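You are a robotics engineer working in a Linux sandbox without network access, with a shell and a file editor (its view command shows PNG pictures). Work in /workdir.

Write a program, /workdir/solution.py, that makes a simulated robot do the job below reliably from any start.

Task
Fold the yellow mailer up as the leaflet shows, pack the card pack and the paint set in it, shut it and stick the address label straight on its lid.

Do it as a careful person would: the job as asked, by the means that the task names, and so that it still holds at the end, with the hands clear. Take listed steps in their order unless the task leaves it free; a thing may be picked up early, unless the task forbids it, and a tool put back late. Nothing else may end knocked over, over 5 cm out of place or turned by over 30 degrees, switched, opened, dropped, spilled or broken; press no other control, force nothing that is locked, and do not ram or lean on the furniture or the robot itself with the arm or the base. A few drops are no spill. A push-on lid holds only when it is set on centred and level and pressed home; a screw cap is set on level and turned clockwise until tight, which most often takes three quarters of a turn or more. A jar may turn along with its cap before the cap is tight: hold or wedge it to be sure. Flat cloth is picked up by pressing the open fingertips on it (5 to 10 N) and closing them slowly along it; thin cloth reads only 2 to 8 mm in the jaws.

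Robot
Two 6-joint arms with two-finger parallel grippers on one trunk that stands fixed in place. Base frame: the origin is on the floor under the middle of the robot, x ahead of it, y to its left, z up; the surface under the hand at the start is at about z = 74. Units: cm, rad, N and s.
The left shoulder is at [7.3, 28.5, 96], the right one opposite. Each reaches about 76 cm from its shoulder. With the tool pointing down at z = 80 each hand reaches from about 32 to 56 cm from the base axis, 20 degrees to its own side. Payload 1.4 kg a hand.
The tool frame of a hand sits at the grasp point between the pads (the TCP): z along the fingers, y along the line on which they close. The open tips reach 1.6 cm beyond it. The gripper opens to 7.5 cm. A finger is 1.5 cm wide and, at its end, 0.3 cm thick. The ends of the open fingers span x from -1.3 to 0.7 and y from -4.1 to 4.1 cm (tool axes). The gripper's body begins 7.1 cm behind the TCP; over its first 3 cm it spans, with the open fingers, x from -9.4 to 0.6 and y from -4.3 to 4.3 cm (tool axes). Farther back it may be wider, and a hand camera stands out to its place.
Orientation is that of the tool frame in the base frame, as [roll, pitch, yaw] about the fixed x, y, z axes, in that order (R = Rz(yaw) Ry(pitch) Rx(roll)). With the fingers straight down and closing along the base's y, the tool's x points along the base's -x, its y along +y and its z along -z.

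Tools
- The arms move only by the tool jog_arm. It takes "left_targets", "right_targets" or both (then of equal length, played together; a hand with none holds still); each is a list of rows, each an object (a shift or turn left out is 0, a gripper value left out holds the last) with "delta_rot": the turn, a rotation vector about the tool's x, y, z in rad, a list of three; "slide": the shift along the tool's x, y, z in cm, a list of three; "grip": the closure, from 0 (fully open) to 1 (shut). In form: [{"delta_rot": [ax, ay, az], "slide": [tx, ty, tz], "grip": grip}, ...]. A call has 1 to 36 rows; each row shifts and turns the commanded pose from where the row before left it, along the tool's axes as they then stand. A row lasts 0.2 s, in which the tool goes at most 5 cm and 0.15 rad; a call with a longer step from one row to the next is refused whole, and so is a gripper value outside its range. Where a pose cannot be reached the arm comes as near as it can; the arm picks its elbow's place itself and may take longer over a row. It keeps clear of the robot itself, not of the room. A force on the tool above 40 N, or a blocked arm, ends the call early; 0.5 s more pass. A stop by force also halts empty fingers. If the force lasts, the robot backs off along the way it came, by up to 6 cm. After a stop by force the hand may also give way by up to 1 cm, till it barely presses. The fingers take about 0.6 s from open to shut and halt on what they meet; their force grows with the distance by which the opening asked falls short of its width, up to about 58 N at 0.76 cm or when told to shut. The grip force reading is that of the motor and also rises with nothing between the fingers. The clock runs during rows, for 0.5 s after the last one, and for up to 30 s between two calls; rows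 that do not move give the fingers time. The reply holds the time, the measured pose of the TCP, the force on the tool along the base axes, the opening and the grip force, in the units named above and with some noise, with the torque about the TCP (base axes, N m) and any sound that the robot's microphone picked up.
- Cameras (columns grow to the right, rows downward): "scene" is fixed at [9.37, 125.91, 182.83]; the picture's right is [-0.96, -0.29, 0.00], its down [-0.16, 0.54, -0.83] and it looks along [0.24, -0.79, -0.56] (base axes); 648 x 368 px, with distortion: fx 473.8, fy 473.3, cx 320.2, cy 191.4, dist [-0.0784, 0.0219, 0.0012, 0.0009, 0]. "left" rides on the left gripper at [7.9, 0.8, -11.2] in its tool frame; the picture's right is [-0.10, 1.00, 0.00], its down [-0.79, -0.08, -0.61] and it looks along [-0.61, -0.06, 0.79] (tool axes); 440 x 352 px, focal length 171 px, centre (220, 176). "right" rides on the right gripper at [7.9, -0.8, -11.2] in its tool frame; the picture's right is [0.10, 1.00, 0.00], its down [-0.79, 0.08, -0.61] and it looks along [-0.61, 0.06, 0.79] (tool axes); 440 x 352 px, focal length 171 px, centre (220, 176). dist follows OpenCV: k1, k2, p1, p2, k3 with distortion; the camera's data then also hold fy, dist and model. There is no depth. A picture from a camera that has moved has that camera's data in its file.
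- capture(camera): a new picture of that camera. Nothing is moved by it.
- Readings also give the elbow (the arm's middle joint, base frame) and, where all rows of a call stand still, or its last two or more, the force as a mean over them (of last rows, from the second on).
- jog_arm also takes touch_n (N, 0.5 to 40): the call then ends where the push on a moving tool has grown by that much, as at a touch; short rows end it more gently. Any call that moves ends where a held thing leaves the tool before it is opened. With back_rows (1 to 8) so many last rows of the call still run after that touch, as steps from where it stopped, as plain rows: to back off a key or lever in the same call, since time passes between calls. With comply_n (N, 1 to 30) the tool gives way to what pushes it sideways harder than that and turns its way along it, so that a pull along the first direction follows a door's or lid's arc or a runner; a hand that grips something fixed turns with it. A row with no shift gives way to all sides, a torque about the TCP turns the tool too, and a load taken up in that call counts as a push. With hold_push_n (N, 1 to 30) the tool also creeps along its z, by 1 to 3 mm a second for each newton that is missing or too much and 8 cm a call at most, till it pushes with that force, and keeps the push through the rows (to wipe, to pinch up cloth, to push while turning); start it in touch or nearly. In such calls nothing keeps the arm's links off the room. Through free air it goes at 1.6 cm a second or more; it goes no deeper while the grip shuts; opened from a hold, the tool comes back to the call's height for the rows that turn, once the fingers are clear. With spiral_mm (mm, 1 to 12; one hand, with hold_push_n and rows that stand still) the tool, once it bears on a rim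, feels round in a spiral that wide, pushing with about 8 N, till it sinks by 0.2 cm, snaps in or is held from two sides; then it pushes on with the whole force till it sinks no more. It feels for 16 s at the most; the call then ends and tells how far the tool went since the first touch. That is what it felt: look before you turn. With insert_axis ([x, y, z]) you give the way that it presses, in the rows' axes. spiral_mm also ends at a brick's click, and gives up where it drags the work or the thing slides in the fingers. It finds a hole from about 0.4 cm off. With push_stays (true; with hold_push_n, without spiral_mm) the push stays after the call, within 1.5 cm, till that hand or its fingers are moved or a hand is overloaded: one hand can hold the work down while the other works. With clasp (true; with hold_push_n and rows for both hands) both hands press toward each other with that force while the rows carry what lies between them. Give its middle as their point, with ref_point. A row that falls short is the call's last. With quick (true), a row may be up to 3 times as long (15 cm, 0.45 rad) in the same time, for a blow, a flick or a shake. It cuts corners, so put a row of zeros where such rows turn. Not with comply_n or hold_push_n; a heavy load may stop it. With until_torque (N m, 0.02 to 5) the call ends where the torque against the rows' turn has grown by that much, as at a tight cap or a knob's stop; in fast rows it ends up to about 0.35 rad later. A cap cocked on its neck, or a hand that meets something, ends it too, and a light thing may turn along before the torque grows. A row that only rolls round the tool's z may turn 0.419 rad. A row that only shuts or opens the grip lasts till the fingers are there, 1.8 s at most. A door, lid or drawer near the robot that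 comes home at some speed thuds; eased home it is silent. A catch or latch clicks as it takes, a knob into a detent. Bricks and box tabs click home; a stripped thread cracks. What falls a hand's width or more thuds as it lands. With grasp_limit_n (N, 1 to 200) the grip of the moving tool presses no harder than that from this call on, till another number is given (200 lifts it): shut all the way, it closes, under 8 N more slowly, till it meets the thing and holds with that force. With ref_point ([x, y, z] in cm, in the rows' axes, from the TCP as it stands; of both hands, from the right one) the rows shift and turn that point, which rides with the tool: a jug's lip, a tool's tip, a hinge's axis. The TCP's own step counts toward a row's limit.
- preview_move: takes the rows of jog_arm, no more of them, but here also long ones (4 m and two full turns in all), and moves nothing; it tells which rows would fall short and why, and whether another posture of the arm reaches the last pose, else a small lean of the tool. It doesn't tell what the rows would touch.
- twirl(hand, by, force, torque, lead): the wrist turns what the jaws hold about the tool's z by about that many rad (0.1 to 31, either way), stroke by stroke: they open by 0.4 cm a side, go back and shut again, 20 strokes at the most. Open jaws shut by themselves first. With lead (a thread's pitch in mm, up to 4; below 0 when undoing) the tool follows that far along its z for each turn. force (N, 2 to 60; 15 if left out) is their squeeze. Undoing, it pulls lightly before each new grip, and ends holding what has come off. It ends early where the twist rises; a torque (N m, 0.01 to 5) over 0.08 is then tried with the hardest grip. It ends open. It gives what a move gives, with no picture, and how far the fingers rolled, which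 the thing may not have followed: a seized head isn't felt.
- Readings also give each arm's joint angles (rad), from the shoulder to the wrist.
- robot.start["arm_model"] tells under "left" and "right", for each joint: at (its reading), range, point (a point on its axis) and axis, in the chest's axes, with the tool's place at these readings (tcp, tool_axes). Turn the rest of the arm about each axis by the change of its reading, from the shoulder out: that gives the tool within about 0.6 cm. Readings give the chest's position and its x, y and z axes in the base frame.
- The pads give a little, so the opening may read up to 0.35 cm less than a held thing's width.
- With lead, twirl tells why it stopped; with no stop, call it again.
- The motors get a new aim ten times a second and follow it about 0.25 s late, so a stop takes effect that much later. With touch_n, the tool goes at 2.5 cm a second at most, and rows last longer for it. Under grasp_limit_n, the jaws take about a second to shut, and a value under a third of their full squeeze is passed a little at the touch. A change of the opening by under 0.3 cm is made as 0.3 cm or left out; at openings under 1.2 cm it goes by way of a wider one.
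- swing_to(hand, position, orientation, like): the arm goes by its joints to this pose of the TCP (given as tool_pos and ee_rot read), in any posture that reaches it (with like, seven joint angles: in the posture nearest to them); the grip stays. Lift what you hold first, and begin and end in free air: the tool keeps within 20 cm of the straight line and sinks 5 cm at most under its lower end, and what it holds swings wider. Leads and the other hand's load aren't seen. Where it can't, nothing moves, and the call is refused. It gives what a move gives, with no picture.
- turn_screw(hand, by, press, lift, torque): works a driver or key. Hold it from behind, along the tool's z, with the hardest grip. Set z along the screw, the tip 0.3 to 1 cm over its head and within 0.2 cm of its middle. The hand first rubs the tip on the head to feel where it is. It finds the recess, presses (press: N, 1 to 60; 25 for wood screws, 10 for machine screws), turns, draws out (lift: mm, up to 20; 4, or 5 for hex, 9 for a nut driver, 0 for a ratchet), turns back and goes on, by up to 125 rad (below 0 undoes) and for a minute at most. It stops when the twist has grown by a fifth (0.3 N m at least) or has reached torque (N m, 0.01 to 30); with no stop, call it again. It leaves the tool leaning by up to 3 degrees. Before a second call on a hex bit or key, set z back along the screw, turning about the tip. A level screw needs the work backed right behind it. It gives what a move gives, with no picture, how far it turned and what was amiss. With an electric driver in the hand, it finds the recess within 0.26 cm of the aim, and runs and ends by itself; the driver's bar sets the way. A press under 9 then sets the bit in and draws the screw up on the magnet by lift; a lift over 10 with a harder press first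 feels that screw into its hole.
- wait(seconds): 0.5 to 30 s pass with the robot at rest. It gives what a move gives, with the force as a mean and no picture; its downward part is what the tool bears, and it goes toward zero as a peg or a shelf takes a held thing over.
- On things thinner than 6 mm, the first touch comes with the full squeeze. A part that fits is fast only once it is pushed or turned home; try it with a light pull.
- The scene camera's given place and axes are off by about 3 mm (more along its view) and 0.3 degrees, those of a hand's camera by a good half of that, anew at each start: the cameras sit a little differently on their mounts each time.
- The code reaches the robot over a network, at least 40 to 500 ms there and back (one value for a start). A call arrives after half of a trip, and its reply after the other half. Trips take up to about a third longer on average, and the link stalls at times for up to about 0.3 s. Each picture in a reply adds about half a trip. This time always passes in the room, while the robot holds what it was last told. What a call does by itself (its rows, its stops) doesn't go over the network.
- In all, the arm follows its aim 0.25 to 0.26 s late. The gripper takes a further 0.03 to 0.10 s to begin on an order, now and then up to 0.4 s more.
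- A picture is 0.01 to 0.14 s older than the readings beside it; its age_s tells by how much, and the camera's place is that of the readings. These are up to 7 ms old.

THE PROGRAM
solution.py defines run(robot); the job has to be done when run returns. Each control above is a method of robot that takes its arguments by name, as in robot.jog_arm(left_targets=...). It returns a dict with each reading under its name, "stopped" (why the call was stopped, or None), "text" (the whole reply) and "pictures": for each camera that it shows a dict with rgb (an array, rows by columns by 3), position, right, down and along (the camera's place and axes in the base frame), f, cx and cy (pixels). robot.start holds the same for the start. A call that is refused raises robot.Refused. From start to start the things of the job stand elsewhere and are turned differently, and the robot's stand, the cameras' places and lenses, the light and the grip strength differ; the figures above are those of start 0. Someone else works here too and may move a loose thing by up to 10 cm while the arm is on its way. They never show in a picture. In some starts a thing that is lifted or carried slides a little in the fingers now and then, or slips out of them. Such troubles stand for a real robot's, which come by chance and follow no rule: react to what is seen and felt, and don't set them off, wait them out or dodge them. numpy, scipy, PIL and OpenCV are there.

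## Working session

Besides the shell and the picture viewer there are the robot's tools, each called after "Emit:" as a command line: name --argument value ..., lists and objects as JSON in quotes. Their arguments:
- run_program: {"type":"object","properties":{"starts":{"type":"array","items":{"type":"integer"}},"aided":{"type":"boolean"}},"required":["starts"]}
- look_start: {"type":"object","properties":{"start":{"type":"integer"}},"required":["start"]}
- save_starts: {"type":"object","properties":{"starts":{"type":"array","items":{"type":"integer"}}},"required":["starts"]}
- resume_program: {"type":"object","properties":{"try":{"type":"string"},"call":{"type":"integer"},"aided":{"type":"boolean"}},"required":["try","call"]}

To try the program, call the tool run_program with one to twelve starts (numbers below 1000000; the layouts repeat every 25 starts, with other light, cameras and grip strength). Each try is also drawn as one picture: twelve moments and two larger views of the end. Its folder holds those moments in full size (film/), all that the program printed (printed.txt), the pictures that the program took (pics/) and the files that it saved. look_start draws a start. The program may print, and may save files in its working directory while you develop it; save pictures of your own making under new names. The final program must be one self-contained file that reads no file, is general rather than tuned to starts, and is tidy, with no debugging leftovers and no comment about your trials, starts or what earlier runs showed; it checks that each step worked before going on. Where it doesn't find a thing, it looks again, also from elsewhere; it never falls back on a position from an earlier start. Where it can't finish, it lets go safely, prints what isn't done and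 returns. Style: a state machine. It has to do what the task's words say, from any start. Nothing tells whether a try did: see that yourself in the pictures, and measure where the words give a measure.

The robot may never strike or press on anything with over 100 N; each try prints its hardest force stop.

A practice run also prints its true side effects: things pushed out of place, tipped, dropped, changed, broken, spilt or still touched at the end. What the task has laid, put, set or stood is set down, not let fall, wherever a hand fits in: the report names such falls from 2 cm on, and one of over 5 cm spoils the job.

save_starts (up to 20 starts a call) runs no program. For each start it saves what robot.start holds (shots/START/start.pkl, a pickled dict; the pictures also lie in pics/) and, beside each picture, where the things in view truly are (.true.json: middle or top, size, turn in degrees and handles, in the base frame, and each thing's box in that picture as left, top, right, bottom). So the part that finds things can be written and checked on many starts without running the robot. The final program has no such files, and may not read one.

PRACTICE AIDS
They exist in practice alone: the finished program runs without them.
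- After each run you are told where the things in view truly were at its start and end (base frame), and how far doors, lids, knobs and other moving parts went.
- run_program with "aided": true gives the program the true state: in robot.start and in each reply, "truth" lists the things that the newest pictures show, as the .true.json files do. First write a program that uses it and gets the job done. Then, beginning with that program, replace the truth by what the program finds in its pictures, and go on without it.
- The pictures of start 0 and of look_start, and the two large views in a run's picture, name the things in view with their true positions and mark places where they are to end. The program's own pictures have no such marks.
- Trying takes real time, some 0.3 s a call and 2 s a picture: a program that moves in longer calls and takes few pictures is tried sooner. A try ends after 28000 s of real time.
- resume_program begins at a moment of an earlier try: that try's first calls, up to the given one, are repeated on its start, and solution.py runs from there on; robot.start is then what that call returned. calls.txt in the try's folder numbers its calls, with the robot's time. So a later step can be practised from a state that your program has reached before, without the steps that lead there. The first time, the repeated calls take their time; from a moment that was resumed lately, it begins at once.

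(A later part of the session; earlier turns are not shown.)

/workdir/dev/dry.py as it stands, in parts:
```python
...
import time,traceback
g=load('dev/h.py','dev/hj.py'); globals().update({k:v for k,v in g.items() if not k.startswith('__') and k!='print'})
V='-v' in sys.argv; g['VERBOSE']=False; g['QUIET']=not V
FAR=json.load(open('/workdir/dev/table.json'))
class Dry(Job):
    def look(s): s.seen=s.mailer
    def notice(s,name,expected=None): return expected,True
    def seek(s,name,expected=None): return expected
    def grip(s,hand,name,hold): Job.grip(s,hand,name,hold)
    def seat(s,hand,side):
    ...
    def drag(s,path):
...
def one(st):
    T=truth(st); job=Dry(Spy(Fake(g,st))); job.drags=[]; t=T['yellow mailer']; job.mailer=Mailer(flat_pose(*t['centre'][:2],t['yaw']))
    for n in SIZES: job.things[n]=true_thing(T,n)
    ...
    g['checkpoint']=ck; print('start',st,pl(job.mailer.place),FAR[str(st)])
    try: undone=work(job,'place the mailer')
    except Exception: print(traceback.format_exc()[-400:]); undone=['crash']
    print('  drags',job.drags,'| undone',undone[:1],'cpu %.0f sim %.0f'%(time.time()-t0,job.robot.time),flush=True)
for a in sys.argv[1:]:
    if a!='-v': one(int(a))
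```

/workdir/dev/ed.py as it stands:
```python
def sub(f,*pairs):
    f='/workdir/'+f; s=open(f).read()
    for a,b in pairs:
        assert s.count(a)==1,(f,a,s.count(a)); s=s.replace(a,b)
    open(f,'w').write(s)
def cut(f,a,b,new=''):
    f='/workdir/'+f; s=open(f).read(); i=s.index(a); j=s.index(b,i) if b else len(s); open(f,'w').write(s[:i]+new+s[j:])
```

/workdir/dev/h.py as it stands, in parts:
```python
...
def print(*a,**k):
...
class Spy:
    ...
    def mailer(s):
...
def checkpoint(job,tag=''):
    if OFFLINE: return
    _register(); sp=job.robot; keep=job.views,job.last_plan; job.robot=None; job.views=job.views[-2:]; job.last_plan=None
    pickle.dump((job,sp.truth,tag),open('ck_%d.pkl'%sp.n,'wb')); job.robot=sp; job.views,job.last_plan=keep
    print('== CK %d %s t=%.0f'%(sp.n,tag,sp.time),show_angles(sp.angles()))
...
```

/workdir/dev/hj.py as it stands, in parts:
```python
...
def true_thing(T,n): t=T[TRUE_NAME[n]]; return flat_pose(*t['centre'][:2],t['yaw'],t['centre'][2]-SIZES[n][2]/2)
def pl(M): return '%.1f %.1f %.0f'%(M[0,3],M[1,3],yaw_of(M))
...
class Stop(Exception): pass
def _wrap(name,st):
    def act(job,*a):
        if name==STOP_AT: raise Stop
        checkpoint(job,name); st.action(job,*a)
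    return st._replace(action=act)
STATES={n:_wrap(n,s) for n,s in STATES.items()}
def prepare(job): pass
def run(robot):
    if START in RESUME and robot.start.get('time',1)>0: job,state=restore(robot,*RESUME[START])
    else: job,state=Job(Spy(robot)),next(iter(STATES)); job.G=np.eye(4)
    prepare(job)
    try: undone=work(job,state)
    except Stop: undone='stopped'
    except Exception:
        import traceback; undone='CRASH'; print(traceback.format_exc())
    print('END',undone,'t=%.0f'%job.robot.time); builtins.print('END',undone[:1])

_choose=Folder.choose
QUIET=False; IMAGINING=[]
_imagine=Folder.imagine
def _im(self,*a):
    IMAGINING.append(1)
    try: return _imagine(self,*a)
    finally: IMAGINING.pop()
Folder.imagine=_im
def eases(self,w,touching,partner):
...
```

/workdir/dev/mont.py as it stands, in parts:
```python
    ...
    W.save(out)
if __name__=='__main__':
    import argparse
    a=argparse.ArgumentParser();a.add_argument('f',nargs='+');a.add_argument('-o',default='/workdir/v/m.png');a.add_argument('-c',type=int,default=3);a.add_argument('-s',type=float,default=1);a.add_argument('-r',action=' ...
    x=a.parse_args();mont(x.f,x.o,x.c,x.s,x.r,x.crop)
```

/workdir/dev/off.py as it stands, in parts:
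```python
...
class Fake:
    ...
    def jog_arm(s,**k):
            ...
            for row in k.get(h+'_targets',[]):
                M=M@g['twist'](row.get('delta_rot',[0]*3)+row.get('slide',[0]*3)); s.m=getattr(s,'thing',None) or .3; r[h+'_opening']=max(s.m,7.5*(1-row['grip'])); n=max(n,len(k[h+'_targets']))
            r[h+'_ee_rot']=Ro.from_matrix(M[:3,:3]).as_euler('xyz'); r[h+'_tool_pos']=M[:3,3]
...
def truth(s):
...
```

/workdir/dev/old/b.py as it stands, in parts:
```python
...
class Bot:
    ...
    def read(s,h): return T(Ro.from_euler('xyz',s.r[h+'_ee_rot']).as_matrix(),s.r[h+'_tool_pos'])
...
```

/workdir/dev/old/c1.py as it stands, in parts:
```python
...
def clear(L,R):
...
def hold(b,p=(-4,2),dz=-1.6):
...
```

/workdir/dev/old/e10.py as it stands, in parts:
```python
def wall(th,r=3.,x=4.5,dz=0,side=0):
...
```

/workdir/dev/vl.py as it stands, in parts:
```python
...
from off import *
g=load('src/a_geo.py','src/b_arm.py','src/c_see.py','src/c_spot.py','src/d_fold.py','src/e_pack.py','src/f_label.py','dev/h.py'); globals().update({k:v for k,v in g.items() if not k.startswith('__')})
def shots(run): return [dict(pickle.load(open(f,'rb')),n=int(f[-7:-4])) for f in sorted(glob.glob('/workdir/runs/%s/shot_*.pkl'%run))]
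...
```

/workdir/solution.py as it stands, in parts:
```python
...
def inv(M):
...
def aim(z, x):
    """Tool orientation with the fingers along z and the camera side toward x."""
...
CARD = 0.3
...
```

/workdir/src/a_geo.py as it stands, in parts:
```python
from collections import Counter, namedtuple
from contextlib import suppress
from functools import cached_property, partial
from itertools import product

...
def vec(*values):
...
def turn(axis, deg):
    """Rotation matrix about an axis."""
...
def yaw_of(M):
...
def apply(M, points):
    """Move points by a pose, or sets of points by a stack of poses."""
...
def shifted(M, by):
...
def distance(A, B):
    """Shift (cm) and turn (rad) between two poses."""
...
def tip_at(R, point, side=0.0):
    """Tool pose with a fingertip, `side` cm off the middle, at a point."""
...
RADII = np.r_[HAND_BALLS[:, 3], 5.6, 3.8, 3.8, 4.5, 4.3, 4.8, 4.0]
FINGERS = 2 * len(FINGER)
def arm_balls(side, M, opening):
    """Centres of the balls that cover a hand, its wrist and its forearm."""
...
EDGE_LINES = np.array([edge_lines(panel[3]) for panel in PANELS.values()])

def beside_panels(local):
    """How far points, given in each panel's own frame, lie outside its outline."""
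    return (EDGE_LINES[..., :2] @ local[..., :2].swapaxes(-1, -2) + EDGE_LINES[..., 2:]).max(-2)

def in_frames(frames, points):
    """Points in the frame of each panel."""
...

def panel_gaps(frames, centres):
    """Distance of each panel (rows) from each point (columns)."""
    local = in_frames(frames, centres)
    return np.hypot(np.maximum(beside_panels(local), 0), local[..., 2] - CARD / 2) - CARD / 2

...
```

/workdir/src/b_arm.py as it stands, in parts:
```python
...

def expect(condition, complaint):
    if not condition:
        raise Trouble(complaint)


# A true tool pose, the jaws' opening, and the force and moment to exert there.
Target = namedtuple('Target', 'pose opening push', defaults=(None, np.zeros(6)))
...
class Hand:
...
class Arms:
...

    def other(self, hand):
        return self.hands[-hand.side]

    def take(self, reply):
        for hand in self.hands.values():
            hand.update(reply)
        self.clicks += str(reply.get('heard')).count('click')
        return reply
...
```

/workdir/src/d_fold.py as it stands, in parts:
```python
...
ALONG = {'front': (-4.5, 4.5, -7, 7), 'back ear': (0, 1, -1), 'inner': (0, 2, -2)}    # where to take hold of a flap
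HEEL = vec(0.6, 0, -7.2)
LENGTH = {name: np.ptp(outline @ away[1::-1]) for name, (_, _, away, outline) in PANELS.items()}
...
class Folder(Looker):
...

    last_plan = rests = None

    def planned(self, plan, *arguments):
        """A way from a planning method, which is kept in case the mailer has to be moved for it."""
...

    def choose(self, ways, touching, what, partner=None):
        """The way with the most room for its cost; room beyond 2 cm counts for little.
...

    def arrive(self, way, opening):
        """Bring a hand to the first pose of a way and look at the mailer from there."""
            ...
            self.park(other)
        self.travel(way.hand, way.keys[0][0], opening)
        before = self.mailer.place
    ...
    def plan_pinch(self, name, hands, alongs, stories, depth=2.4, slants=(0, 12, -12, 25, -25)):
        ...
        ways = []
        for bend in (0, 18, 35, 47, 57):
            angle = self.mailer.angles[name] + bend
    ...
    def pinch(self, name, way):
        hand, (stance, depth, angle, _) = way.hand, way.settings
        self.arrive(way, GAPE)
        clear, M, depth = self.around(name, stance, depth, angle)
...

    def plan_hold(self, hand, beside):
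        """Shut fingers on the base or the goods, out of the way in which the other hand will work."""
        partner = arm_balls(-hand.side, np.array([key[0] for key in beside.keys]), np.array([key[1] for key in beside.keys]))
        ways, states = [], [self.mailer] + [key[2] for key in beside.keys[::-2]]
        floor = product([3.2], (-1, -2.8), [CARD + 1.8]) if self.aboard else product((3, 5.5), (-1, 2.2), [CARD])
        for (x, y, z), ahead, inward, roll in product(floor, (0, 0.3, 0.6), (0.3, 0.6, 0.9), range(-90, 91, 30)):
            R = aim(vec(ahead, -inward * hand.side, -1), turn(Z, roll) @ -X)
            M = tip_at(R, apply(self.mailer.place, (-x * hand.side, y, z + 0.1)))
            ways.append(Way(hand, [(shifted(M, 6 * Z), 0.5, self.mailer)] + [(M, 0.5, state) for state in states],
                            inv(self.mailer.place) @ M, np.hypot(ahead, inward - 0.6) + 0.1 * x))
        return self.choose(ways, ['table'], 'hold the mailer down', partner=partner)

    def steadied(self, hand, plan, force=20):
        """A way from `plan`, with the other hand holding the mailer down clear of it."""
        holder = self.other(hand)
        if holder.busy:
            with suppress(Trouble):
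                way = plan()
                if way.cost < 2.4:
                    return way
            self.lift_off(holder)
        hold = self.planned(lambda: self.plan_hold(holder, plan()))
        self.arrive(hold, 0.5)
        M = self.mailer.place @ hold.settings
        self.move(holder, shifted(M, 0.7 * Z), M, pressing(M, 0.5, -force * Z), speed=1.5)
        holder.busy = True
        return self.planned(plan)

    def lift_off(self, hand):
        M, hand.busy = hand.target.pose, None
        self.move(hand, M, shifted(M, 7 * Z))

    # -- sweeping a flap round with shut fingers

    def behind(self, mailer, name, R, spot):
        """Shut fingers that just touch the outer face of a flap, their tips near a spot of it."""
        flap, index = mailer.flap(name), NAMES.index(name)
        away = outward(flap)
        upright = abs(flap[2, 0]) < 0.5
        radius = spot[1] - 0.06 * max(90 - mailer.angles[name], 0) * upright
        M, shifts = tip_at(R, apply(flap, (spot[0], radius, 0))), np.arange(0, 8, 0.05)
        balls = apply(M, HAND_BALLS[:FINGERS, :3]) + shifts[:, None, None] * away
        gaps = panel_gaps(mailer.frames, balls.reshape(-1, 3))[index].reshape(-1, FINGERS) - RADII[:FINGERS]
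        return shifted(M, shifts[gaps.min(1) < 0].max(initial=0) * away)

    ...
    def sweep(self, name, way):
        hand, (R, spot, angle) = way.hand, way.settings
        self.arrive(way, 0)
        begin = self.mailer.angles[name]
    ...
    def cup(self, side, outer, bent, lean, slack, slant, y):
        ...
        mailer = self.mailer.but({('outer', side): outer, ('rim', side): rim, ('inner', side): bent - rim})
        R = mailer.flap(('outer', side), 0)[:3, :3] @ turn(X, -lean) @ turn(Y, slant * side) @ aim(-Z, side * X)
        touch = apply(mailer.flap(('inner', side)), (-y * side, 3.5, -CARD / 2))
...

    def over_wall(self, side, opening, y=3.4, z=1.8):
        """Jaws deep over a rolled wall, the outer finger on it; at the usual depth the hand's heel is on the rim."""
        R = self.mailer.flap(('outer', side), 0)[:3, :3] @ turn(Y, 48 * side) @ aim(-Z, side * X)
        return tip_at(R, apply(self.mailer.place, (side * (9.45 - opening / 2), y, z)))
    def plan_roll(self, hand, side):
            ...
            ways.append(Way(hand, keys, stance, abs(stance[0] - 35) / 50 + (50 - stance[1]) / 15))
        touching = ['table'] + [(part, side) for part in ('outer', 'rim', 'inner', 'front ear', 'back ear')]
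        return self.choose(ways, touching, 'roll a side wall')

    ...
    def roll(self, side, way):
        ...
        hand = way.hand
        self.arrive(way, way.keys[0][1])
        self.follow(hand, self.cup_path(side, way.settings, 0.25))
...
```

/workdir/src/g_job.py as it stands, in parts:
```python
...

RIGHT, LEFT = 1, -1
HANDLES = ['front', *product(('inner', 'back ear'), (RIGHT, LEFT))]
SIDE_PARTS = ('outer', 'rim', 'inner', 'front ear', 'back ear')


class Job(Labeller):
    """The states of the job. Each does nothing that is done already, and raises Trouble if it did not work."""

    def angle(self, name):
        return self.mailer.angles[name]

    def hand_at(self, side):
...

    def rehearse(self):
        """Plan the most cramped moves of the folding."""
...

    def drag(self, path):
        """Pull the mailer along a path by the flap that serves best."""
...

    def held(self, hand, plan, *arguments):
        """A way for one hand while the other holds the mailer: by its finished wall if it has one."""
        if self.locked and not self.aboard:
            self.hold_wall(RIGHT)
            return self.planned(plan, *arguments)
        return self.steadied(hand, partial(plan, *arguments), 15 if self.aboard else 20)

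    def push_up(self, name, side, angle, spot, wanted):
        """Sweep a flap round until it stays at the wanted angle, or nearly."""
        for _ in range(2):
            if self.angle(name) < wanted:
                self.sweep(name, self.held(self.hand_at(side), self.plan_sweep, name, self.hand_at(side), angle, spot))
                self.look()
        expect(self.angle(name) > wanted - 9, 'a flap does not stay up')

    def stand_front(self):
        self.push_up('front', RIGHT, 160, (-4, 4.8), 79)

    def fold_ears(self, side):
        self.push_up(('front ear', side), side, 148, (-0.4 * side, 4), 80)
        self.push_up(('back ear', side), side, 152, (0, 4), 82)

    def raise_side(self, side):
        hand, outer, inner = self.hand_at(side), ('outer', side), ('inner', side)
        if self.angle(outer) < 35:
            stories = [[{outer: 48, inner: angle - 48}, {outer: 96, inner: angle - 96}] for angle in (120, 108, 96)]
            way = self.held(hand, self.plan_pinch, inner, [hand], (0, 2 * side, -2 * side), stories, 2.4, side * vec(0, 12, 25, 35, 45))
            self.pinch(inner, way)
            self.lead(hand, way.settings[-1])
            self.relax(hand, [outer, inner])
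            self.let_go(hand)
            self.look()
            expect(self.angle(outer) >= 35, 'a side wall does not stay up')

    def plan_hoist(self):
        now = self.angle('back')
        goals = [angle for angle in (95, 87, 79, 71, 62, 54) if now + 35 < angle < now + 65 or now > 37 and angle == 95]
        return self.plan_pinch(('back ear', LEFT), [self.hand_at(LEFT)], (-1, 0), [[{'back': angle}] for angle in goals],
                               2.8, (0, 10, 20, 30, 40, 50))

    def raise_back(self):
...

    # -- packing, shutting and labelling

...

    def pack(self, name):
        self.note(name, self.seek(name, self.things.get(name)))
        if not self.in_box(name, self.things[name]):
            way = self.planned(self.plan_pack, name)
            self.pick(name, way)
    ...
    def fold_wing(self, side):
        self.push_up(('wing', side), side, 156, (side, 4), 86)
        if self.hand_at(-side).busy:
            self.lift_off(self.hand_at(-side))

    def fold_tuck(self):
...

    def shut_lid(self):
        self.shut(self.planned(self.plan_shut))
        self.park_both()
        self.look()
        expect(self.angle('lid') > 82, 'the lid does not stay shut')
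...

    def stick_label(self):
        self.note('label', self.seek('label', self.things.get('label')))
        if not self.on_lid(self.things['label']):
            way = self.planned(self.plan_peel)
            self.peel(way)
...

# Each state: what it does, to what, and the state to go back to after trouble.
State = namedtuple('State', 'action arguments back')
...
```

```bash
cd /workdir/dev; python3 - <<'E'
from ed import *
import re
# --- checks become a method, so that a rehearsal can pass them
sub('src/b_arm.py',('''def expect(condition, complaint):
    if not condition:
        raise Trouble(complaint)


''',''),
('''    def other(self, hand):
        return self.hands[-hand.side]
''','''    def other(self, hand):
        return self.hands[-hand.side]

    def expect(self, condition, complaint):
        if not condition:
            raise Trouble(complaint)
'''))
for f in ('c_watch','d_fold','e_pack','f_label','g_job'):
    p='/workdir/src/%s.py'%f; s=open(p).read(); s=re.sub(r'(?<![\w.])expect\(','self.expect(',s)
    s=re.sub(r'self\.planned\((self\.\w+|plan)\)',r'\1()',s); s=re.sub(r'self\.planned\((self\.\w+|plan), ',r'\1(',s); open(p,'w').write(s)
cut('src/d_fold.py','    last_plan = rests = None','    def choose(','    rests = None\n\n')
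sub('src/d_fold.py',("self.planned(lambda: self.plan_hold(holder, plan()))","self.plan_hold(holder, plan())"),
("        for bend in (0, 18, 35, 47, 57):","        for bend in (0,) if name in self.locked else (0, 18, 35, 47, 57):"),
("""        gaps = panel_gaps(mailer.frames, balls.reshape(-1, 3))[index].reshape(-1, FINGERS) - RADII[:FINGERS]
""","""        gaps = panel_gaps(mailer.frames[index], balls, index) - RADII[:FINGERS]
"""))
sub('src/a_geo.py',('''def beside_panels(local):
    """How far points, given in each panel's own frame, lie outside its outline."""
    return (EDGE_LINES[..., :2] @ local[..., :2].swapaxes(-1, -2) + EDGE_LINES[..., 2:]).max(-2)''',
'''def beside_panels(local, which=slice(None)):
    """How far points, given in each panel's own frame, lie outside its outline."""
    return (EDGE_LINES[which, :, :2] @ local[..., :2].swapaxes(-1, -2) + EDGE_LINES[which, :, 2:]).max(-2)'''),
('''def panel_gaps(frames, centres):
    """Distance of each panel (rows) from each point (columns)."""
    local = in_frames(frames, centres)
    return np.hypot(np.maximum(beside_panels(local), 0)''','''def panel_gaps(frames, centres, which=slice(None)):
    """Distance of each panel (rows) from each point (columns)."""
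    local = in_frames(frames, centres)
    return np.hypot(np.maximum(beside_panels(local, which), 0)'''),
("from contextlib import suppress\n","from contextlib import suppress\nfrom copy import copy, deepcopy\n"))
sub('src/d_fold.py',("gaps = panel_gaps(mailer.frames[index], balls, index) - RADII[:FINGERS]","gaps = panel_gaps(mailer.frames[index], balls, index)[:, 0] - RADII[:FINGERS]"))
E
grep -n "planned" /workdir/src/*.py; python3 - <<'E'
import sys; sys.path.insert(0,'/workdir/dev')
from ed import *
cut('src/g_job.py','    def rehearse(self):','    def drag(self, path):','''    def place_mailer(self, phase):
        """Drag the mailer to where the states of a phase have most room, unless they have enough where it is."""
        stay = Rehearsal(self, self.mailer.place).effort(phase)
        if stay < ROOMY or 'lid' in self.locked:
            return
        efforts = [(stay - DRAG_EFFORT, self.mailer.place)]
        for place in self.work_places():
            efforts.append((Rehearsal(self, place).effort(phase), place))
            if sum(effort < IMPOSSIBLE for effort, _ in efforts) > 4:
                break
        goal = min(efforts, key=lambda pair: pair[0])[1]
        for _ in range(8):
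            shift, angle = distance(self.mailer.place, goal)
            if shift < 0.9 and angle < 0.05:
                return
            self.free_hands()
            self.drag(self.slide_path(goal))
        raise Trouble('the mailer does not follow')

''')
cut('src/g_job.py','    def held(self, hand, plan','    # -- packing, shutting and labelling','''    def held(self, hand, plan, *arguments):
        """A way for one hand while the other holds the mailer: by its finished wall if it has one."""
        if self.locked and not self.aboard:
            self.hold_wall(self.first)
            return plan(*arguments)
        return self.steadied(hand, partial(plan, *arguments), 15 if self.aboard else 20)

    def push_up(self, name, side, angle, spot, wanted):
        """Sweep a flap round until it stays at the wanted angle, or nearly."""
        for _ in range(2):
            if self.angle(name) < wanted and name not in self.locked:
                self.sweep(name, self.held(self.hand_at(side), self.plan_sweep, name, self.hand_at(side), angle, spot))
                self.look()
        self.expect(self.angle(name) > wanted - 9, 'a flap does not stay up')

    def stand_front(self):
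        """Also settles which side is folded first: the one that leaves the nearer hand to hoist the back wall."""
        if self.angle(('front ear', self.first)) < 25:
            self.first = RIGHT if apply(self.mailer.place, 9 * Y)[1] > 0 else LEFT
            self.push_up('front', self.first, 160, (-4 * self.first, 4.8), 79)

    def fold_ears(self, which):
        side = which * self.first
        if self.angle(('outer', side)) < 35:
            self.push_up(('front ear', side), side, 148, (-0.4 * side, 4), 80)
            self.push_up(('back ear', side), side, 152, (0, 4), 82)

    def raise_side(self, which):
        side = which * self.first
        hand, outer, inner = self.hand_at(side), ('outer', side), ('inner', side)
        if self.angle(outer) < 35:
            stories = [[{outer: 48, inner: angle - 48}, {outer: 96, inner: angle - 96}] for angle in (120, 108, 96)]
            way = self.held(hand, self.plan_pinch, inner, [hand], (0, 2, -2), stories, 2.4, side * vec(0, 12, 25, 35, 45))
            self.pinch(inner, way)
            self.lead(hand, way.settings[-1])
            self.relax(hand, [outer, inner])
            self.let_go(hand)
            self.look()
            self.expect(self.angle(outer) >= 35, 'a side wall does not stay up')

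    def plan_hoist(self, side):
        """A pinch on a back ear that raises the back wall by a stage, or from half way up to the top."""
        now = self.angle('back')
        goals = [95] if now > 37 else [angle for angle in (87, 79, 71, 62, 54) if 0.58 * angle > now + 11 and angle < now + 65]
        return self.plan_pinch(('back ear', side), [self.hand_at(side)], (side, 0), [[{'back': angle}] for angle in goals],
                               2.8, -side * vec(0, 10, 20, 30, 40, 50))

    def raise_back(self):
        """One hand holds the front wall upright; the other hoists the back wall by its ear, and keeps hold."""
        if self.locked:
            return
        side = -self.first
        hand, helper, ear = self.hand_at(side), self.hand_at(-side), ('back ear', side)
        if hand.busy:
            self.lift_off(hand)
        brace = self.plan_pinch('front', [helper], [5 * side], [[{'front': 89}]], 2.4, side * vec(15, 25))
        self.pinch('front', brace)
        self.lead(helper, brace.settings[-1], press=3)
        self.lead(helper, [{}], press=10)
        for _ in range(6):
            way = self.plan_hoist(side)
            self.pinch(ear, way)
            if way.settings[-1][0]['back'] > 90:
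                break
            self.lead(hand, way.settings[-1], press=3)
            self.relax(hand, ['back', ear], 2)
            self.let_go(hand)
            self.look()
        else:
            raise Trouble('the back wall does not come up')
        self.lead(hand, [{}], press=4)
        self.relax(helper, ['front'], 2)
        self.let_go(helper)
        self.park(helper)
        self.lead(hand, way.settings[-1], press=4)
        self.lead(hand, [{'back': 97}], press=9)
        self.mailer = self.mailer.but({'back': 90})

    def roll_side(self, which):
        """Roll a side wall over its ears and click its tabs home; the other hand holds the back wall or the other side."""
        side = which * self.first
        hand, helper = self.hand_at(side), self.hand_at(-side)
        if ('outer', side) in self.locked:
            return
        if which == FIRST:
            self.lead(helper, [{'back': 88}], press=9)
        else:
            self.hold_wall(-side)
        self.roll(side, self.plan_roll(hand, side))
        if which == FIRST:
            self.jaws(hand, 1.5)
            self.lead(helper, [{'back': 97}], press=9)
        self.seat(hand, side)
        parts = ['front', 'back', *product(SIDE_PARTS, [side])]
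        self.locked.update(parts)
        self.mailer = self.mailer.but(dict.fromkeys(parts, 90))
        self.let_go(helper)
        self.clasp_wall(side)
        if which == SECOND:
            self.let_go(hand)
        self.look()

    def clasp_wall(self, side):
        hand = self.hand_at(side)
        self.move(hand, Target(self.over_wall(side, 1, 1, 3.5), 1.8), loose=True)
        self.move(hand, pressing(self.over_wall(side, 0.9, 1, 3.5), 0, -5 * Z), loose=True)
        hand.busy = True

    def hold_wall(self, side):
        if not self.hand_at(side).busy:
            self.arrive(Way(self.hand_at(side), [[self.over_wall(side, 1, 1, 9)]], None, 0), 3)
            self.move(self.hand_at(side), self.over_wall(side, 1, 1, 8), self.over_wall(side, 1, 1, 3.5), speed=1)
            self.clasp_wall(side)

''')
sub('src/g_job.py',("RIGHT, LEFT = 1, -1\n","RIGHT, LEFT = 1, -1\nFIRST, SECOND = 1, -1\nROOMY, DRAG_EFFORT, IMPOSSIBLE = 4, 4, 1000\n"),
('''did not work."""

    def angle(''','''did not work."""

    first = RIGHT

    def angle('''),
("""    def pack(self, name):
""","""    def pack(self, name):
        if name in self.aboard:
            return
"""),
("""    def shut_lid(self):
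""","""    def shut_lid(self):
        if 'lid' in self.locked:
            return
"""),
("""    def stick_label(self):
""","""    def stick_label(self):
        if 'label' in self.aboard:
            return
"""))
cut('src/g_job.py','# Each state: what it does',None,'''class Rehearsal(Job):
    """The job in thought, with the mailer in some place: every move goes as planned."""

    def __init__(self, job, place):
        vars(self).update(deepcopy({**vars(job), 'robot': None, 'views': []}))
        self.costs = [0]
        if place is not job.mailer.place:
            self.mailer = job.mailer.but({'place': place})
            for hand in self.hands.values():
                hand.busy = None

    def effort(self, phase):
        """How cramped the states of a phase are; very much so for each that cannot be reached."""
        for done, (action, *arguments) in enumerate(phase.values()):
            try:
                action(self, *arguments)
            except Trouble:
                return IMPOSSIBLE * (len(phase) - done) + DRAG_EFFORT
        return np.sum(np.maximum(np.subtract(self.costs, 1.5), 0) ** 2)

    def choose(self, *arguments, **options):
        way = super().choose(*arguments, **options)
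        self.costs.append(way.cost)
        return way

    def move(self, hand, *targets, **options):
        hand.target = hand.line(targets[-1:], np.inf, np.inf)[-1]
        hand.opening = hand.target.opening

    def travel(self, hand, goal, opening=None):
        self.move(hand, Target(goal, opening))

    def notice(self, name, expected=None):
        return expected, True

    def skip(self, *arguments, **options):
        pass

    expect = play = jaws = wait = settle = look = seat = skip


# The states, phase by phase. After trouble the machine goes back to the start of the phase.
PHASES = {
    'get ready': {
        'find the mailer': (Job.find_mailer,),
        'calibrate the arms': (Job.calibrate,)},
    'crease': {
        'crease the front wall': (Job.crease, 'front'),
        'crease the right back ear': (Job.crease, ('back ear', RIGHT)),
        'crease the left back ear': (Job.crease, ('back ear', LEFT)),
        'crease the right inner wall': (Job.crease, ('inner', RIGHT)),
        'crease the left inner wall': (Job.crease, ('inner', LEFT))},
    'fold the first side': {
        'stand the front wall up': (Job.stand_front,),
        'fold the first ears in': (Job.fold_ears, FIRST),
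        'raise the first side wall': (Job.raise_side, FIRST),
        'raise the back wall': (Job.raise_back,),
        'roll the first side wall over': (Job.roll_side, FIRST)},
    'fold the second side': {
        'fold the second ears in': (Job.fold_ears, SECOND),
        'raise the second side wall': (Job.raise_side, SECOND),
        'roll the second side wall over': (Job.roll_side, SECOND)},
    'pack': {
        'pack the card pack': (Job.pack, 'card pack'),
        'pack the paint set': (Job.pack, 'paint set')},
    'finish': {
        'fold the right wing': (Job.fold_wing, RIGHT),
        'fold the left wing': (Job.fold_wing, LEFT),
        'fold the tuck flap': (Job.fold_tuck,),
        'shut the lid': (Job.shut_lid,),
        'stick the label on': (Job.stick_label,),
        'press the label down': (Job.press_label,)}}
TRIES = 5


def state_table():
    """state: (action and its arguments, next state, state after trouble)."""
    rows = []
    for title, phase in PHASES.items():
        states = {'make room to ' + title: (Job.place_mailer, phase), **phase} if rows else phase
        rows += [(state, action, next(iter(states))) for state, action in states.items()]
    return {state: (action, after[0], back) for (state, action, back), after in zip(rows, rows[1:] + [[None]])}


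STATES = state_table()


def work(job, state):
    """Run the machine from a state on. Gives the state that it had to give up in, if any."""
    failures, troubled = Counter(), False
    while state:
        (action, *arguments), onward, back = STATES[state]
        try:
            if troubled:
                job.recover()
            action(job, *arguments)
            state, troubled = onward, False
        except (Trouble, job.robot.Refused) as error:
            print('Could not %s: %s.' % (state, error))
            failures[state] += 1
            if failures[state] >= TRIES:
                return state
            state, troubled = back, True
    return None


def run(robot):
    job, order = Job(robot), list(STATES)
    stuck = work(job, order[0])
    if stuck:
        with suppress(Trouble, robot.Refused):
            job.free_hands()
        print('Not done: %s.' % ', '.join(order[order.index(stuck):]))
    else:
        print('The mailer is folded, packed, shut and labelled.')
''')
sub('src/a_geo.py',("import copy, deepcopy","import deepcopy"))
cut('dev/hj.py','def _wrap(name,st):','def prepare(job)','''def _wrap(name,st):
    (action,*args),nxt,back=st
    def act(job,*a):
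        if name==STOP_AT: raise Stop
        if name not in getattr(job,'passed',()) or name.startswith('make'): checkpoint(job,name)
        action(job,*a); job.passed=getattr(job,'passed',set())|{name}
    return (act,*args),nxt,back
STATES={n:_wrap(n,s) for n,s in STATES.items()}
_effort=Rehearsal.effort; EFFORTS=[]
def _ef(self,phase):
    IMAGINING.append(1); P=self.mailer.place
    try: e=_effort(self,phase)
    finally: IMAGINING.pop()
    EFFORTS.append('%.0f %.0f %.0f: %s'%(P[0,3],P[1,3],yaw_of(P),'%.1f'%e if e<999 else 'x%d'%(len(phase)-e//1000))); return e
Rehearsal.effort=_ef
_pm=Job.place_mailer; _slide=Folder.slide_path
def flush_efforts():
    if EFFORTS and not QUIET: print(' EFFORTS',' | '.join(EFFORTS))
    EFFORTS.clear()
def _sp(self,goal):
    flush_efforts(); r=_slide(self,goal)
    if not QUIET: print(' SLIDE',pl(self.mailer.place),'>',pl(goal),len(r))
    return r
Folder.slide_path=_sp
''')
sub('dev/hj.py',("        action(job,*a); job.passed","        action(job,*a); flush_efforts(); job.passed"),("builtins.print('END',undone[:1])","builtins.print('END',undone)"))
sub('dev/h.py',("keep=job.views,job.last_plan; job.robot=None; job.views=job.views[-2:]; job.last_plan=None","keep=job.views; job.robot=None; job.views=job.views[-2:]"),("job.views,job.last_plan=keep","job.views=keep"))
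sub('dev/dry.py',("'place the mailer'","'make room to crease'"),("undone=['crash']","undone='crash'"),("undone[:1]","undone"),("for a in sys.argv[1:]:\n    if a!='-v': one(int(a))","if __name__=='__main__':\n  for a in sys.argv[1:]:\n    if a!='-v': one(int(a))"))
E
timeout 500 python3 dry.py -v 0 2>&1 | grep -v '^ >' | cut -c1-260 | head -60
```

```text
/workdir/src/b_arm.py:6:    """A step could not be done as planned; the job looks again and retries."""
start 0 45.9 -10.2 -168 [29.0, 79.0]
== make room to crease cpu 0 t 7 45.9 -10.2 -168 
 EFFORTS 46 -10 -168: x2 | 39 -12 -95: 6.7 | 39 -12 -85: 4.3 | 41 -12 -90: 6.9 | 39 -11 -75: 5.2 | 37 -11 -85: 7.3
 SLIDE 45.9 -10.2 -168 > 39.0 -12.0 -85 4
== crease the front wall cpu 5 t 47 39.0 -12.0 -85 fr=32
== crease the right back ear cpu 5 t 70 39.0 -12.0 -85 fr=63
== crease the left back ear cpu 6 t 114 39.0 -12.0 -85 fr=63 Rbe=74
== crease the right inner wall cpu 6 t 153 39.0 -12.0 -85 fr=63 Rbe=74 Lbe=74
== crease the left inner wall cpu 6 t 195 39.0 -12.0 -85 fr=63 Rbe=74 Ri=74 Lbe=74
== make room to fold the first side cpu 7 t 235 39.0 -12.0 -85 fr=63 Rbe=74 Ri=74 Lbe=74 Li=74
 EFFORTS 39 -12 -85: 1.4
== stand the front wall up cpu 9 t 235 39.0 -12.0 -85 fr=63 Rbe=74 Ri=74 Lbe=74 Li=74
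== fold the first ears in cpu 10 t 251 39.0 -12.0 -85 fr=93 Rbe=74 Ri=74 Lbe=74 Li=74
== raise the first side wall cpu 10 t 269 39.0 -12.0 -85 fr=93 Rbe=74 Ri=74 Lfe=86 Lbe=88 Li=74
== raise the back wall cpu 10 t 289 39.0 -12.0 -85 fr=93 Rbe=74 Ri=74 Lfe=86 Lbe=88 Lo=49 Li=7
== roll the first side wall over cpu 11 t 374 39.0 -12.0 -85 fr=89 ba=90 Rbe=74 Ri=74 Lfe=86 Lbe=88 Lo=49 Li=7
== make room to fold the second side cpu 11 t 407 39.0 -12.0 -85 fr=90 ba=90 Rbe=74 Ri=74 Lfe=90 Lbe=90 Lo=90 Lr=90 Li=90
 EFFORTS 39 -12 -85: 1.3
== fold the second ears in cpu 12 t 407 39.0 -12.0 -85 fr=90 ba=90 Rbe=74 Ri=74 Lfe=90 Lbe=90 Lo=90 Lr=90 Li=90
== raise the second side wall cpu 13 t 428 39.0 -12.0 -85 fr=90 ba=90 Rfe=86 Rbe=88 Ri=74 Lfe=90 Lbe=90 Lo=90 Lr=90 Li=90
== roll the second side wall over cpu 13 t 451 39.0 -12.0 -85 fr=90 ba=90 Rfe=86 Rbe=88 Ro=49 Ri=7 Lfe=90 Lbe=90 Lo=90 Lr=90 Li=90
== make room to pack cpu 13 t 480 39.0 -12.0 -85 fr=90 ba=90 Rfe=90 Rbe=90 Ro=90 Rr=90 Ri=90 Lfe=90 Lbe=90 Lo=90 Lr=90 Li=90
 EFFORTS 39 -12 -85: 0.6
== pack the card pack cpu 13 t 480 39.0 -12.0 -85 fr=90 ba=90 Rfe=90 Rbe=90 Ro=90 Rr=90 Ri=90 Lfe=90 Lbe=90 Lo=90 Lr=90 Li=90
== pack the paint set cpu 14 t 510 39.0 -12.0 -85 fr=90 ba=90 Rfe=90 Rbe=90 Ro=90 Rr=90 Ri=90 Lfe=90 Lbe=90 Lo=90 Lr=90 Li=90
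== make room to finish cpu 14 t 543 39.0 -12.0 -85 fr=90 ba=90 Rfe=90 Rbe=90 Ro=90 Rr=90 Ri=90 Lfe=90 Lbe=90 Lo=90 Lr=90 Li=90
 EFFORTS 39 -12 -85: x1 | 40 -3 -95: x1 | 39 -6 -90: x1 | 40 0 -100: x1 | 41 -6 -90: x1 | 39 -5 -80: x1 | 39 -6 -100: x1 | 38 -3 -100: x1 | 42 -1 -95: x1 | 40 -3 -105: 6.6 | 39 -9 -90: x1 | 38 -3 -90: x1 | 41 -6 -100: x1 | 41 -6 -80: x1 | 39 -8 -80: x1 | 41 -3
 SLIDE 39.0 -12.0 -85 > 40.0 -3.0 -105 2
== fold the right wing cpu 34 t 569 40.0 -3.0 -105 fr=90 ba=90 Rfe=90 Rbe=90 Ro=90 Rr=90 Ri=90 Lfe=90 Lbe=90 Lo=90 Lr=90 Li=90
== fold the left wing cpu 35 t 592 40.0 -3.0 -105 fr=90 ba=90 Rfe=90 Rbe=90 Rw=90 Ro=90 Rr=90 Ri=90 Lfe=90 Lbe=90 Lo=90 Lr=90 Li=90
== fold the tuck flap cpu 36 t 616 40.0 -3.0 -105 fr=90 ba=90 Rfe=90 Rbe=90 Rw=90 Ro=90 Rr=90 Ri=90 Lfe=90 Lbe=90 Lw=90 Lo=90 Lr=90 Li=90
== shut the lid cpu 36 t 642 40.0 -3.0 -105 fr=90 ba=90 tu=62 Rfe=90 Rbe=90 Rw=90 Ro=90 Rr=90 Ri=90 Lfe=90 Lbe=90 Lw=90 Lo=90 Lr=90 Li=90
== stick the label on cpu 36 t 680 40.0 -3.0 -105 fr=90 ba=90 li=90 tu=90 Rfe=90 Rbe=90 Rw=90 Ro=90 Rr=90 Ri=90 Lfe=90 Lbe=90 Lw=90 Lo=90 Lr=90 Li=90
== press the label down cpu 37 t 712 40.0 -3.0 -105 fr=90 ba=90 li=90 tu=90 Rfe=90 Rbe=90 Rw=90 Ro=90 Rr=90 Ri=90 Lfe=90 Lbe=90 Lw=90 Lo=90 Lr=90 Li=90
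  drags ['39.0 -12.0 -85 fr', '40.0 -3.0 -105 fr Ri Li Rbe Lbe'] | undone None cpu 37 sim 750
```

```bash
cd /workdir/dev; python3 - <<'E'
from ed import *
sub('src/d_fold.py',("product([3.2], (-1, -2.8), [CARD + 1.8])","product((3.6, 1.8), (-1, -2.6), [CARD + 1.8])"),
("product(floor, (0, 0.3, 0.6), (0.3, 0.6, 0.9), range(-90, 91, 30))","product(floor, (0, 0.3, 0.6), (0.1, 0.35, 0.6, 0.9), range(-90, 91, 30))"))
E
./all
```

```text
start 0 45.9 -10.2 -168 [29.0, 79.0]
      5 fold the left wing: no free way for the right hand.
  drags ['39.0 -12.0 -85 fr', '40.0 -3.0 -105 fr Ri Li Rbe Lbe'] | undone fold the left wing cpu 61 sim 601
start 2 48.1 -11.2 -112 [29.0, 81.0]
  drags ['38.0 -6.0 -75 fr', '39.0 -9.0 -90 fr Ri Li Rbe Lbe', '40.0 3.0 -100 fr Ri Li Rbe Lbe'] | undone None cpu 55 sim 777
start 3 36.5 -7.1 -32 [20.0, 67.0]
  drags ['37.0 -4.0 -100 Rbe', '41.0 0.0 -90 fr Ri Li Rbe Lbe', '39.0 3.0 -100 fr Ri Li Rbe Lbe'] | undone None cpu 45 sim 804
start 4 36.9 -1.1 -111 [23.0, 70.0]
  drags ['41.0 0.0 -90 fr Ri Li Rbe Lbe', '39.0 3.0 -100 fr Ri Li Rbe Lbe'] | undone None cpu 41 sim 789
start 5 43.7 -10.3 -114 [28.0, 77.0]
      5 fold the left wing: no room to hold the mailer down.
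  drags ['39.0 -12.0 -85 fr'] | undone fold the left wing cpu 70 sim 579
start 6 39.2 -15.2 -58 [24.0, 81.0]
      5 fold the right wing: no free way for the left hand.
  drags ['41.0 -8.0 -80 fr'] | undone fold the right wing cpu 146 sim 564
start 7 40.0 -17.0 -70 [29.0, 77.0]
      5 fold the left wing: no room to hold the mailer down.
  drags ['41.0 -8.0 -100 fr Ri Li Rbe Lbe'] | undone fold the left wing cpu 87 sim 592
start 8 39.2 3.2 -128 [19.0, 70.0]
  drags ['39.0 3.0 -100 fr'] | undone None cpu 39 sim 769
start 1 36.7 1.4 -88 [23.0, 71.0]
  drags ['41.0 3.0 -90 fr Ri Li Rbe Lbe'] | undone None cpu 49 sim 719
start 13 36.6 -8.9 -57 [19.0, 66.0]
  drags ['36.0 -11.0 -90 fr', '40.0 5.0 -95 fr Ri Li Rbe Lbe'] | undone None cpu 46 sim 759
start 14 48.9 -10.4 -113 [28.0, 75.0]
      5 fold the left wing: no room to hold the mailer down.
  drags ['39.0 -10.0 -90 fr'] | undone fold the left wing cpu 73 sim 592
start 15 34.0 -2.0 -80 [19.0, 65.0]
  drags ['35.0 0.0 -80 fr Ri Li Rbe Lbe', '41.0 0.0 -90 fr Ri Li Rbe Lbe', '41.0 3.0 -90 fr Ri Li Rbe Lbe'] | undone None cpu 49 sim 801
start 16 45.8 -15.0 -119 [23.0, 69.0]
      5 fold the left wing: no free way for the right hand.
  drags ['39.0 -14.0 -90 fr', '39.0 0.0 -105 fr Ri Li Rbe Lbe'] | undone fold the left wing cpu 49 sim 611
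start 17 39.6 10.6 -81 [23.0, 72.0]
      5 pack the card pack: no room to take the card pack.
  drags ['39.0 3.0 -100 fr'] | undone pack the card pack cpu 13 sim 530
start 18 34.6 -13.4 -104 [18.0, 66.0]
      5 pack the paint set: no room to take the paint set.
  drags ['36.0 -11.0 -100 Li', '39.0 -4.0 -90 fr Ri Li Rbe Lbe'] | undone pack the paint set cpu 21 sim 568
start 19 33.5 1.6 -88 [19.0, 62.0]
  drags ['39.0 1.0 -100 Ri', '41.0 0.0 -90 fr Ri Li Rbe Lbe', '39.0 3.0 -100 fr Ri Li Rbe Lbe'] | undone None cpu 48 sim 799
start 20 43.2 -6.2 -119 [24.0, 76.0]
      5 fold the left wing: no room to hold the mailer down.
  drags ['39.0 -6.0 -75 fr', '39.0 -7.0 -90 fr Ri Li Rbe Lbe'] | undone fold the left wing cpu 91 sim 610
start 21 44.4 3.1 -106 [28.0, 76.0]
pack the paint set: no free way for the right hand.
51, in note
    self.obstacles[name] = block(M, SIZES[name])
                           ~~~~~^^^^^^^^^^^^^^^^
  File "sol", line 433, in block
    return inv(M @ pose(None, (0, 0, size[2] / 2))), vec(*size) / 2
               ~~^~~~~~~~~~~~~~~~~~~~~~~~~~~~~~~~~
ValueError: matmul: Input operand 0 does not have enough dimensions (has 0, gufunc core with signature (n?,k),(k,m?)->(n?,m?) requires 1)

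  drags ['39.0 10.0 -90 fr'] | undone crash cpu 18 sim 550
start 22 45.4 -14.4 -66 [35.0, 82.0]
  drags ['41.0 -3.0 -100 fr Ri Li Rbe Lbe', '41.0 3.0 -100 fr Ri Li Rbe Lbe'] | undone None cpu 49 sim 757
start 23 27.9 -4.4 -97 [19.0, 69.0]
      5 pack the paint set: no room to take the paint set.
  drags ['35.0 -8.0 -75 Rbe', '39.0 -10.0 -75 Ri Rbe', '37.0 -6.0 -90 fr Ri Li Rbe Lbe'] | undone pack the paint set cpu 27 sim 586
```

```bash
cd /workdir/dev; python3 - <<'E'
from ed import *
cut('src/d_fold.py','    def plan_hold(self, hand, beside):','    # -- sweeping a flap round','''    def plan_hold(self, hand, beside):
        """Jaws on a finished side wall, or else shut fingers on the base, out of the way that the other hand will go."""
        partner = arm_balls(-hand.side, np.array([key[0] for key in beside.keys]), np.array([key[1] for key in beside.keys]))
        side, states = -hand.side, [self.mailer] + [key[2] for key in beside.keys[::-2]]
        if ('outer', side) in self.locked:
            touching, opening, force = list(product(SIDE_PARTS, [side])), 3, 5
            holds = [(self.over_wall(side, 0.9, y, 3.7, slant), abs(slant - 48) / 40) for y in (1, -1) for slant in (48, 34, 20)]
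        else:
            touching, opening, force = ['table'], 0.5, 20
            holds = [(tip_at(aim(vec(ahead, inward * side, -1), turn(Z, roll) @ -X), apply(self.mailer.place, (x * side, y, 0.4))),
                      np.hypot(ahead, inward - 0.6) + 0.1 * x)
                     for x, y, ahead, inward, roll in product((3, 5.5), (-1, 2.2), (0, 0.3, 0.6), (0.3, 0.6, 0.9), range(-90, 91, 30))]
        ways = [Way(hand, [(shifted(M, 6 * Z), opening, self.mailer)] + [(M, opening, state) for state in states],
                    (inv(self.mailer.place) @ M, force), cost) for M, cost in holds]
        return self.choose(ways, touching, 'hold the mailer down', partner=partner)

    def steadied(self, hand, plan, *arguments):
        """A way for a hand from a planning method, with the other hand holding the mailer clear of it."""
        holder = self.other(hand)
        if holder.busy:
            with suppress(NoRoom):
                way = plan(*arguments)
                if way.cost < 2.4:
                    return way
            self.lift_off(holder)
        way = self.plan_hold(holder, plan(*arguments))
        self.arrive(way)
        M = self.mailer.place @ way.settings[0]
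        self.move(holder, shifted(M, 5 * Z), shifted(M, 0.7 * Z), M, speed=1.5)
        self.hold(holder, M, way.settings[1])
        return plan(*arguments)

    def hold(self, hand, M, force):
        self.move(hand, pressing(M, 0, -force * Z), loose=True, grasp_limit_n=200)
        hand.busy = True

    def lift_off(self, hand):
        if hand.busy:
            M, hand.busy = hand.target.pose, None
            gape = 3 if hand.opening > 0.5 else 0
            self.move(hand, Target(M, 0), Target(M, gape), Target(M, gape), shifted(M, 7 * Z))

''')
sub('src/d_fold.py',("    def over_wall(self, side, opening, y=3.4, z=1.8):","    def over_wall(self, side, opening, y=3.4, z=1.8, slant=48):"),("turn(Y, 48 * side)","turn(Y, slant * side)"),
("    def arrive(self, way, opening):","    def arrive(self, way):"),("self.travel(way.hand, way.keys[0][0], opening)","self.travel(way.hand, *way.keys[0][:2])"),
("self.arrive(way, GAPE)","self.arrive(way)"),("self.arrive(way, 0)","self.arrive(way)"),("self.arrive(way, way.keys[0][1])","self.arrive(way)"),
("        touching = ['table'] + [(part, side) for part in ('outer', 'rim', 'inner', 'front ear', 'back ear')]\n        return self.choose(ways, touching, 'roll a side wall')","        return self.choose(ways, ['table', *product(SIDE_PARTS, [side])], 'roll a side wall')"),
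("HEEL = vec(","SIDE_PARTS = ('outer', 'rim', 'inner', 'front ear', 'back ear')\nHEEL = vec("))
import re
for f in ('e_pack','f_label','g_job'):
    p='/workdir/src/%s.py'%f; s=open(p).read(); s=re.sub(r'self\.arrive\(way, [^)]*\)','self.arrive(way)',s); open(p,'w').write(s)
cut('src/g_job.py','    def held(self','    def push_up')
cut('src/g_job.py','    def clasp_wall(self','    # -- packing, shutting')
sub('src/g_job.py',("SIDE_PARTS = ('outer', 'rim', 'inner', 'front ear', 'back ear')\n",""),("self.sweep(name, self.held(","self.sweep(name, self.steadied("),("way = self.held(hand","way = self.steadied(hand"),
("""        if hand.busy:
            self.lift_off(hand)
""","""        self.lift_off(hand)
"""),
("""        else:
            self.hold_wall(-side)
        self.roll(side, self.plan_roll(hand, side))
""","""        plan = self.plan_roll if which == FIRST else partial(self.steadied, hand, self.plan_roll)
        self.roll(side, plan(hand, side))
"""),
("""        self.let_go(helper)
        self.clasp_wall(side)
        if which == SECOND:
            self.let_go(hand)
        self.look()
""","""        (self.let_go if which == FIRST else self.lift_off)(helper)
        M = self.over_wall(side, 0.9, 1, 3.5)
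        self.move(hand, Target(M, 1.8), loose=True)
        self.hold(hand, M, 5)
        if which == SECOND:
            self.lift_off(hand)
        self.look()
"""),
("""        if self.hand_at(-side).busy:
            self.lift_off(self.hand_at(-side))
""","""        self.lift_off(self.hand_at(-side))
"""),("        hand.opening = hand.target.opening\n","        hand.opening = max(hand.target.opening, CARD)\n"))
sub('dev/dry.py',("    def seek(s,name,expected=None): return expected\n","    def seek(s,name,expected=None): return expected if expected is not None else true_thing(s.T,name)\n"),("job.drags=[];","job.drags=[]; job.T=T;"))
sub('dev/off.py',("s.m=getattr(s,'thing',None) or .3;","s.m=getattr(s,'thing',None) or .3;"))
E
grep -n "hand.opening > 0.5" /workdir/src/*.py; for s in 17 23; do timeout 500 python3 dry.py -v $s 2>&1 | grep -A3 -m1 '== pack the' | cut -c1-200; timeout 500 python3 dry.py -v $s 2>&1 | grep -m2 'best'; done; python3 - <<'E'
from off import *
for s in range(25):
    T=truth(s); print(s,*[(T[n]['centre'][:2],T[n]['yaw']) for n in ('card pack','paint set','address label')])
E
```

```text
/workdir/src/d_fold.py:337:            gape = 3 if hand.opening > 0.5 else 0
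== pack the card pack cpu 28 t 567 41.0 3.0 -90 fr=90 ba=90 Rfe=90 Rbe=90 Ro=90 Rr=90 Ri=90 Lfe=90 Lbe=90 Lo=90 Lr=90 Li=90
  best [-3.6 -1.3  1.   0.9] right (xy -0.5 0.0 yaw 180 tilt 29, xy -0.5 0.0 yaw 180 tilt 29) reach:-3.6 j4:-2.4
Could not pack the card pack: no room to take the card pack.
== make room to pack cpu 28 t 581 41.0 3.0 -90 fr=90 ba=90 Rfe=90 Rbe=90 Ro=90 Rr=90 Ri=90 Lfe=90 Lbe=90 Lo=90 Lr=90 Li=90
  best [-3.6 -1.3  1.   0.9] right (xy -0.5 0.0 yaw 180 tilt 29, xy -0.5 0.0 yaw 180 tilt 29) reach:-3.6 j4:-2.4
  best [-3.6 -1.3  1.   0.9] right (xy -0.5 0.0 yaw 180 tilt 29, xy -0.5 0.0 yaw 180 tilt 29) reach:-3.6 j4:-2.4
== pack the card pack cpu 38 t 598 41.0 -4.0 -90 fr=90 ba=90 Rfe=90 Rbe=90 Ro=90 Rr=90 Ri=90 Lfe=90 Lbe=90 Lo=90 Lr=90 Li=90
 > take the card pack right (xy 0.6 -0.0 yaw -0 tilt 34, xy -0.6 0.0 yaw 180 tilt 34) cost 1.9 k3 Rr/finger7:0.9 table/cam:5.4
== pack the paint set cpu 38 t 627 41.0 -4.0 -90 fr=90 ba=90 Rfe=90 Rbe=90 Ro=90 Rr=90 Ri=90 Lfe=90 Lbe=90 Lo=90 Lr=90 Li=90
  best [ 0.1 -0.   1.   0.7] right (xy 0.5 -0.0 yaw -0 tilt 29, xy -0.5 0.0 yaw 180 tilt 29) trunk/cam:-0.0 paint set/body:6.6
  best [ 0.1 -0.   1.   0.7] right (xy 0.5 -0.0 yaw -0 tilt 29, xy -0.5 0.0 yaw 180 tilt 29) trunk/cam:-0.0 paint set/body:6.6
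  best [ 0.1 -0.   1.   0.7] right (xy 0.5 -0.0 yaw -0 tilt 29, xy -0.5 0.0 yaw 180 tilt 29) trunk/cam:-0.0 paint set/body:6.6
0 ([36.8, -51.2], -77.0) ([46.7, -49.7], -84.0) ([38.2, 21.8], -115.0)
1 ([44.5, -31.8], -172.0) ([45.1, -41.8], -179.0) ([42.7, 30.3], -73.0)
2 ([39.3, -39.4], -136.0) ([45.8, -47.0], -143.0) ([44.7, 23.5], -79.0)
3 ([33.6, -36.0], -171.0) ([34.4, -45.9], -178.0) ([35.0, 31.7], -122.0)
4 ([43.5, -38.3], 16.0) ([41.5, -28.5], 9.0) ([46.3, 36.0], -122.0)
5 ([47.5, -42.8], -72.0) ([57.3, -40.4], -79.0) ([48.3, 19.3], -87.0)
6 ([56.7, -36.1], 108.0) ([46.9, -38.5], 101.0) ([40.2, 25.4], -115.0)
7 ([38.1, -46.6], -113.0) ([47.0, -51.1], -120.0) ([51.3, 18.0], -102.0)
8 ([31.6, -29.0], -87.0) ([41.6, -29.1], -94.0) ([33.5, 35.7], -79.0)
9 ([33.0, -32.0], -96.0) ([42.8, -33.8], -103.0) ([45.7, 30.0], -73.0)
10 ([31.2, -38.0], -168.0) ([32.5, -47.9], -175.0) ([43.5, 23.0], -94.0)
11 ([42.3, -38.6], -99.0) ([52.0, -40.8], -106.0) ([41.8, 24.9], -78.0)
12 ([31.4, -26.7], -84.0) ([41.4, -26.5], -91.0) ([36.7, 33.0], -76.0)
13 ([29.7, -43.2], -83.0) ([39.7, -42.7], -90.0) ([36.3, 25.4], -110.0)
14 ([41.9, -46.3], -76.0) ([51.8, -44.4], -83.0) ([50.5, 19.4], -70.0)
15 ([29.1, -30.9], -131.0) ([36.2, -38.0], -138.0) ([27.8, 33.2], -65.0)
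16 ([30.3, -47.0], -89.0) ([40.3, -47.6], -96.0) ([40.2, 22.8], -117.0)
17 ([58.6, -23.1], 96.0) ([48.6, -23.3], 89.0) ([41.4, 42.8], -98.0)
18 ([29.4, -50.9], 8.0) ([28.7, -41.0], 1.0) ([41.2, 22.6], -87.0)
19 ([37.7, -39.7], 29.0) ([33.5, -30.6], 22.0) ([34.5, 36.2], -107.0)
20 ([43.0, -46.8], 16.0) ([41.0, -37.0], 9.0) ([41.3, 24.4], -100.0)
21 ([45.2, -24.6], -84.0) ([55.2, -24.3], -91.0) ([51.1, 39.3], -77.0)
22 ([43.1, -43.5], -82.0) ([53.1, -42.9], -89.0) ([52.4, 24.4], -69.0)
23 ([35.9, -39.3], 155.0) ([31.0, -48.1], 148.0) ([41.7, 22.4], -59.0)
24 ([39.2, -36.8], 10.0) ([38.1, -26.8], 3.0) ([48.6, 37.5], -98.0)
```

```bash
cd /workdir; python3 - <<'E'
import cv2,numpy as np
ims=[cv2.imread('shots/%d/pics/000_scene.png'%s) for s in (18,17)]
cv2.imwrite('v/a.png',cv2.resize(np.vstack(ims),None,fx=1.5,fy=1.5,interpolation=cv2.INTER_CUBIC))
E
```

```text
(no output)
```

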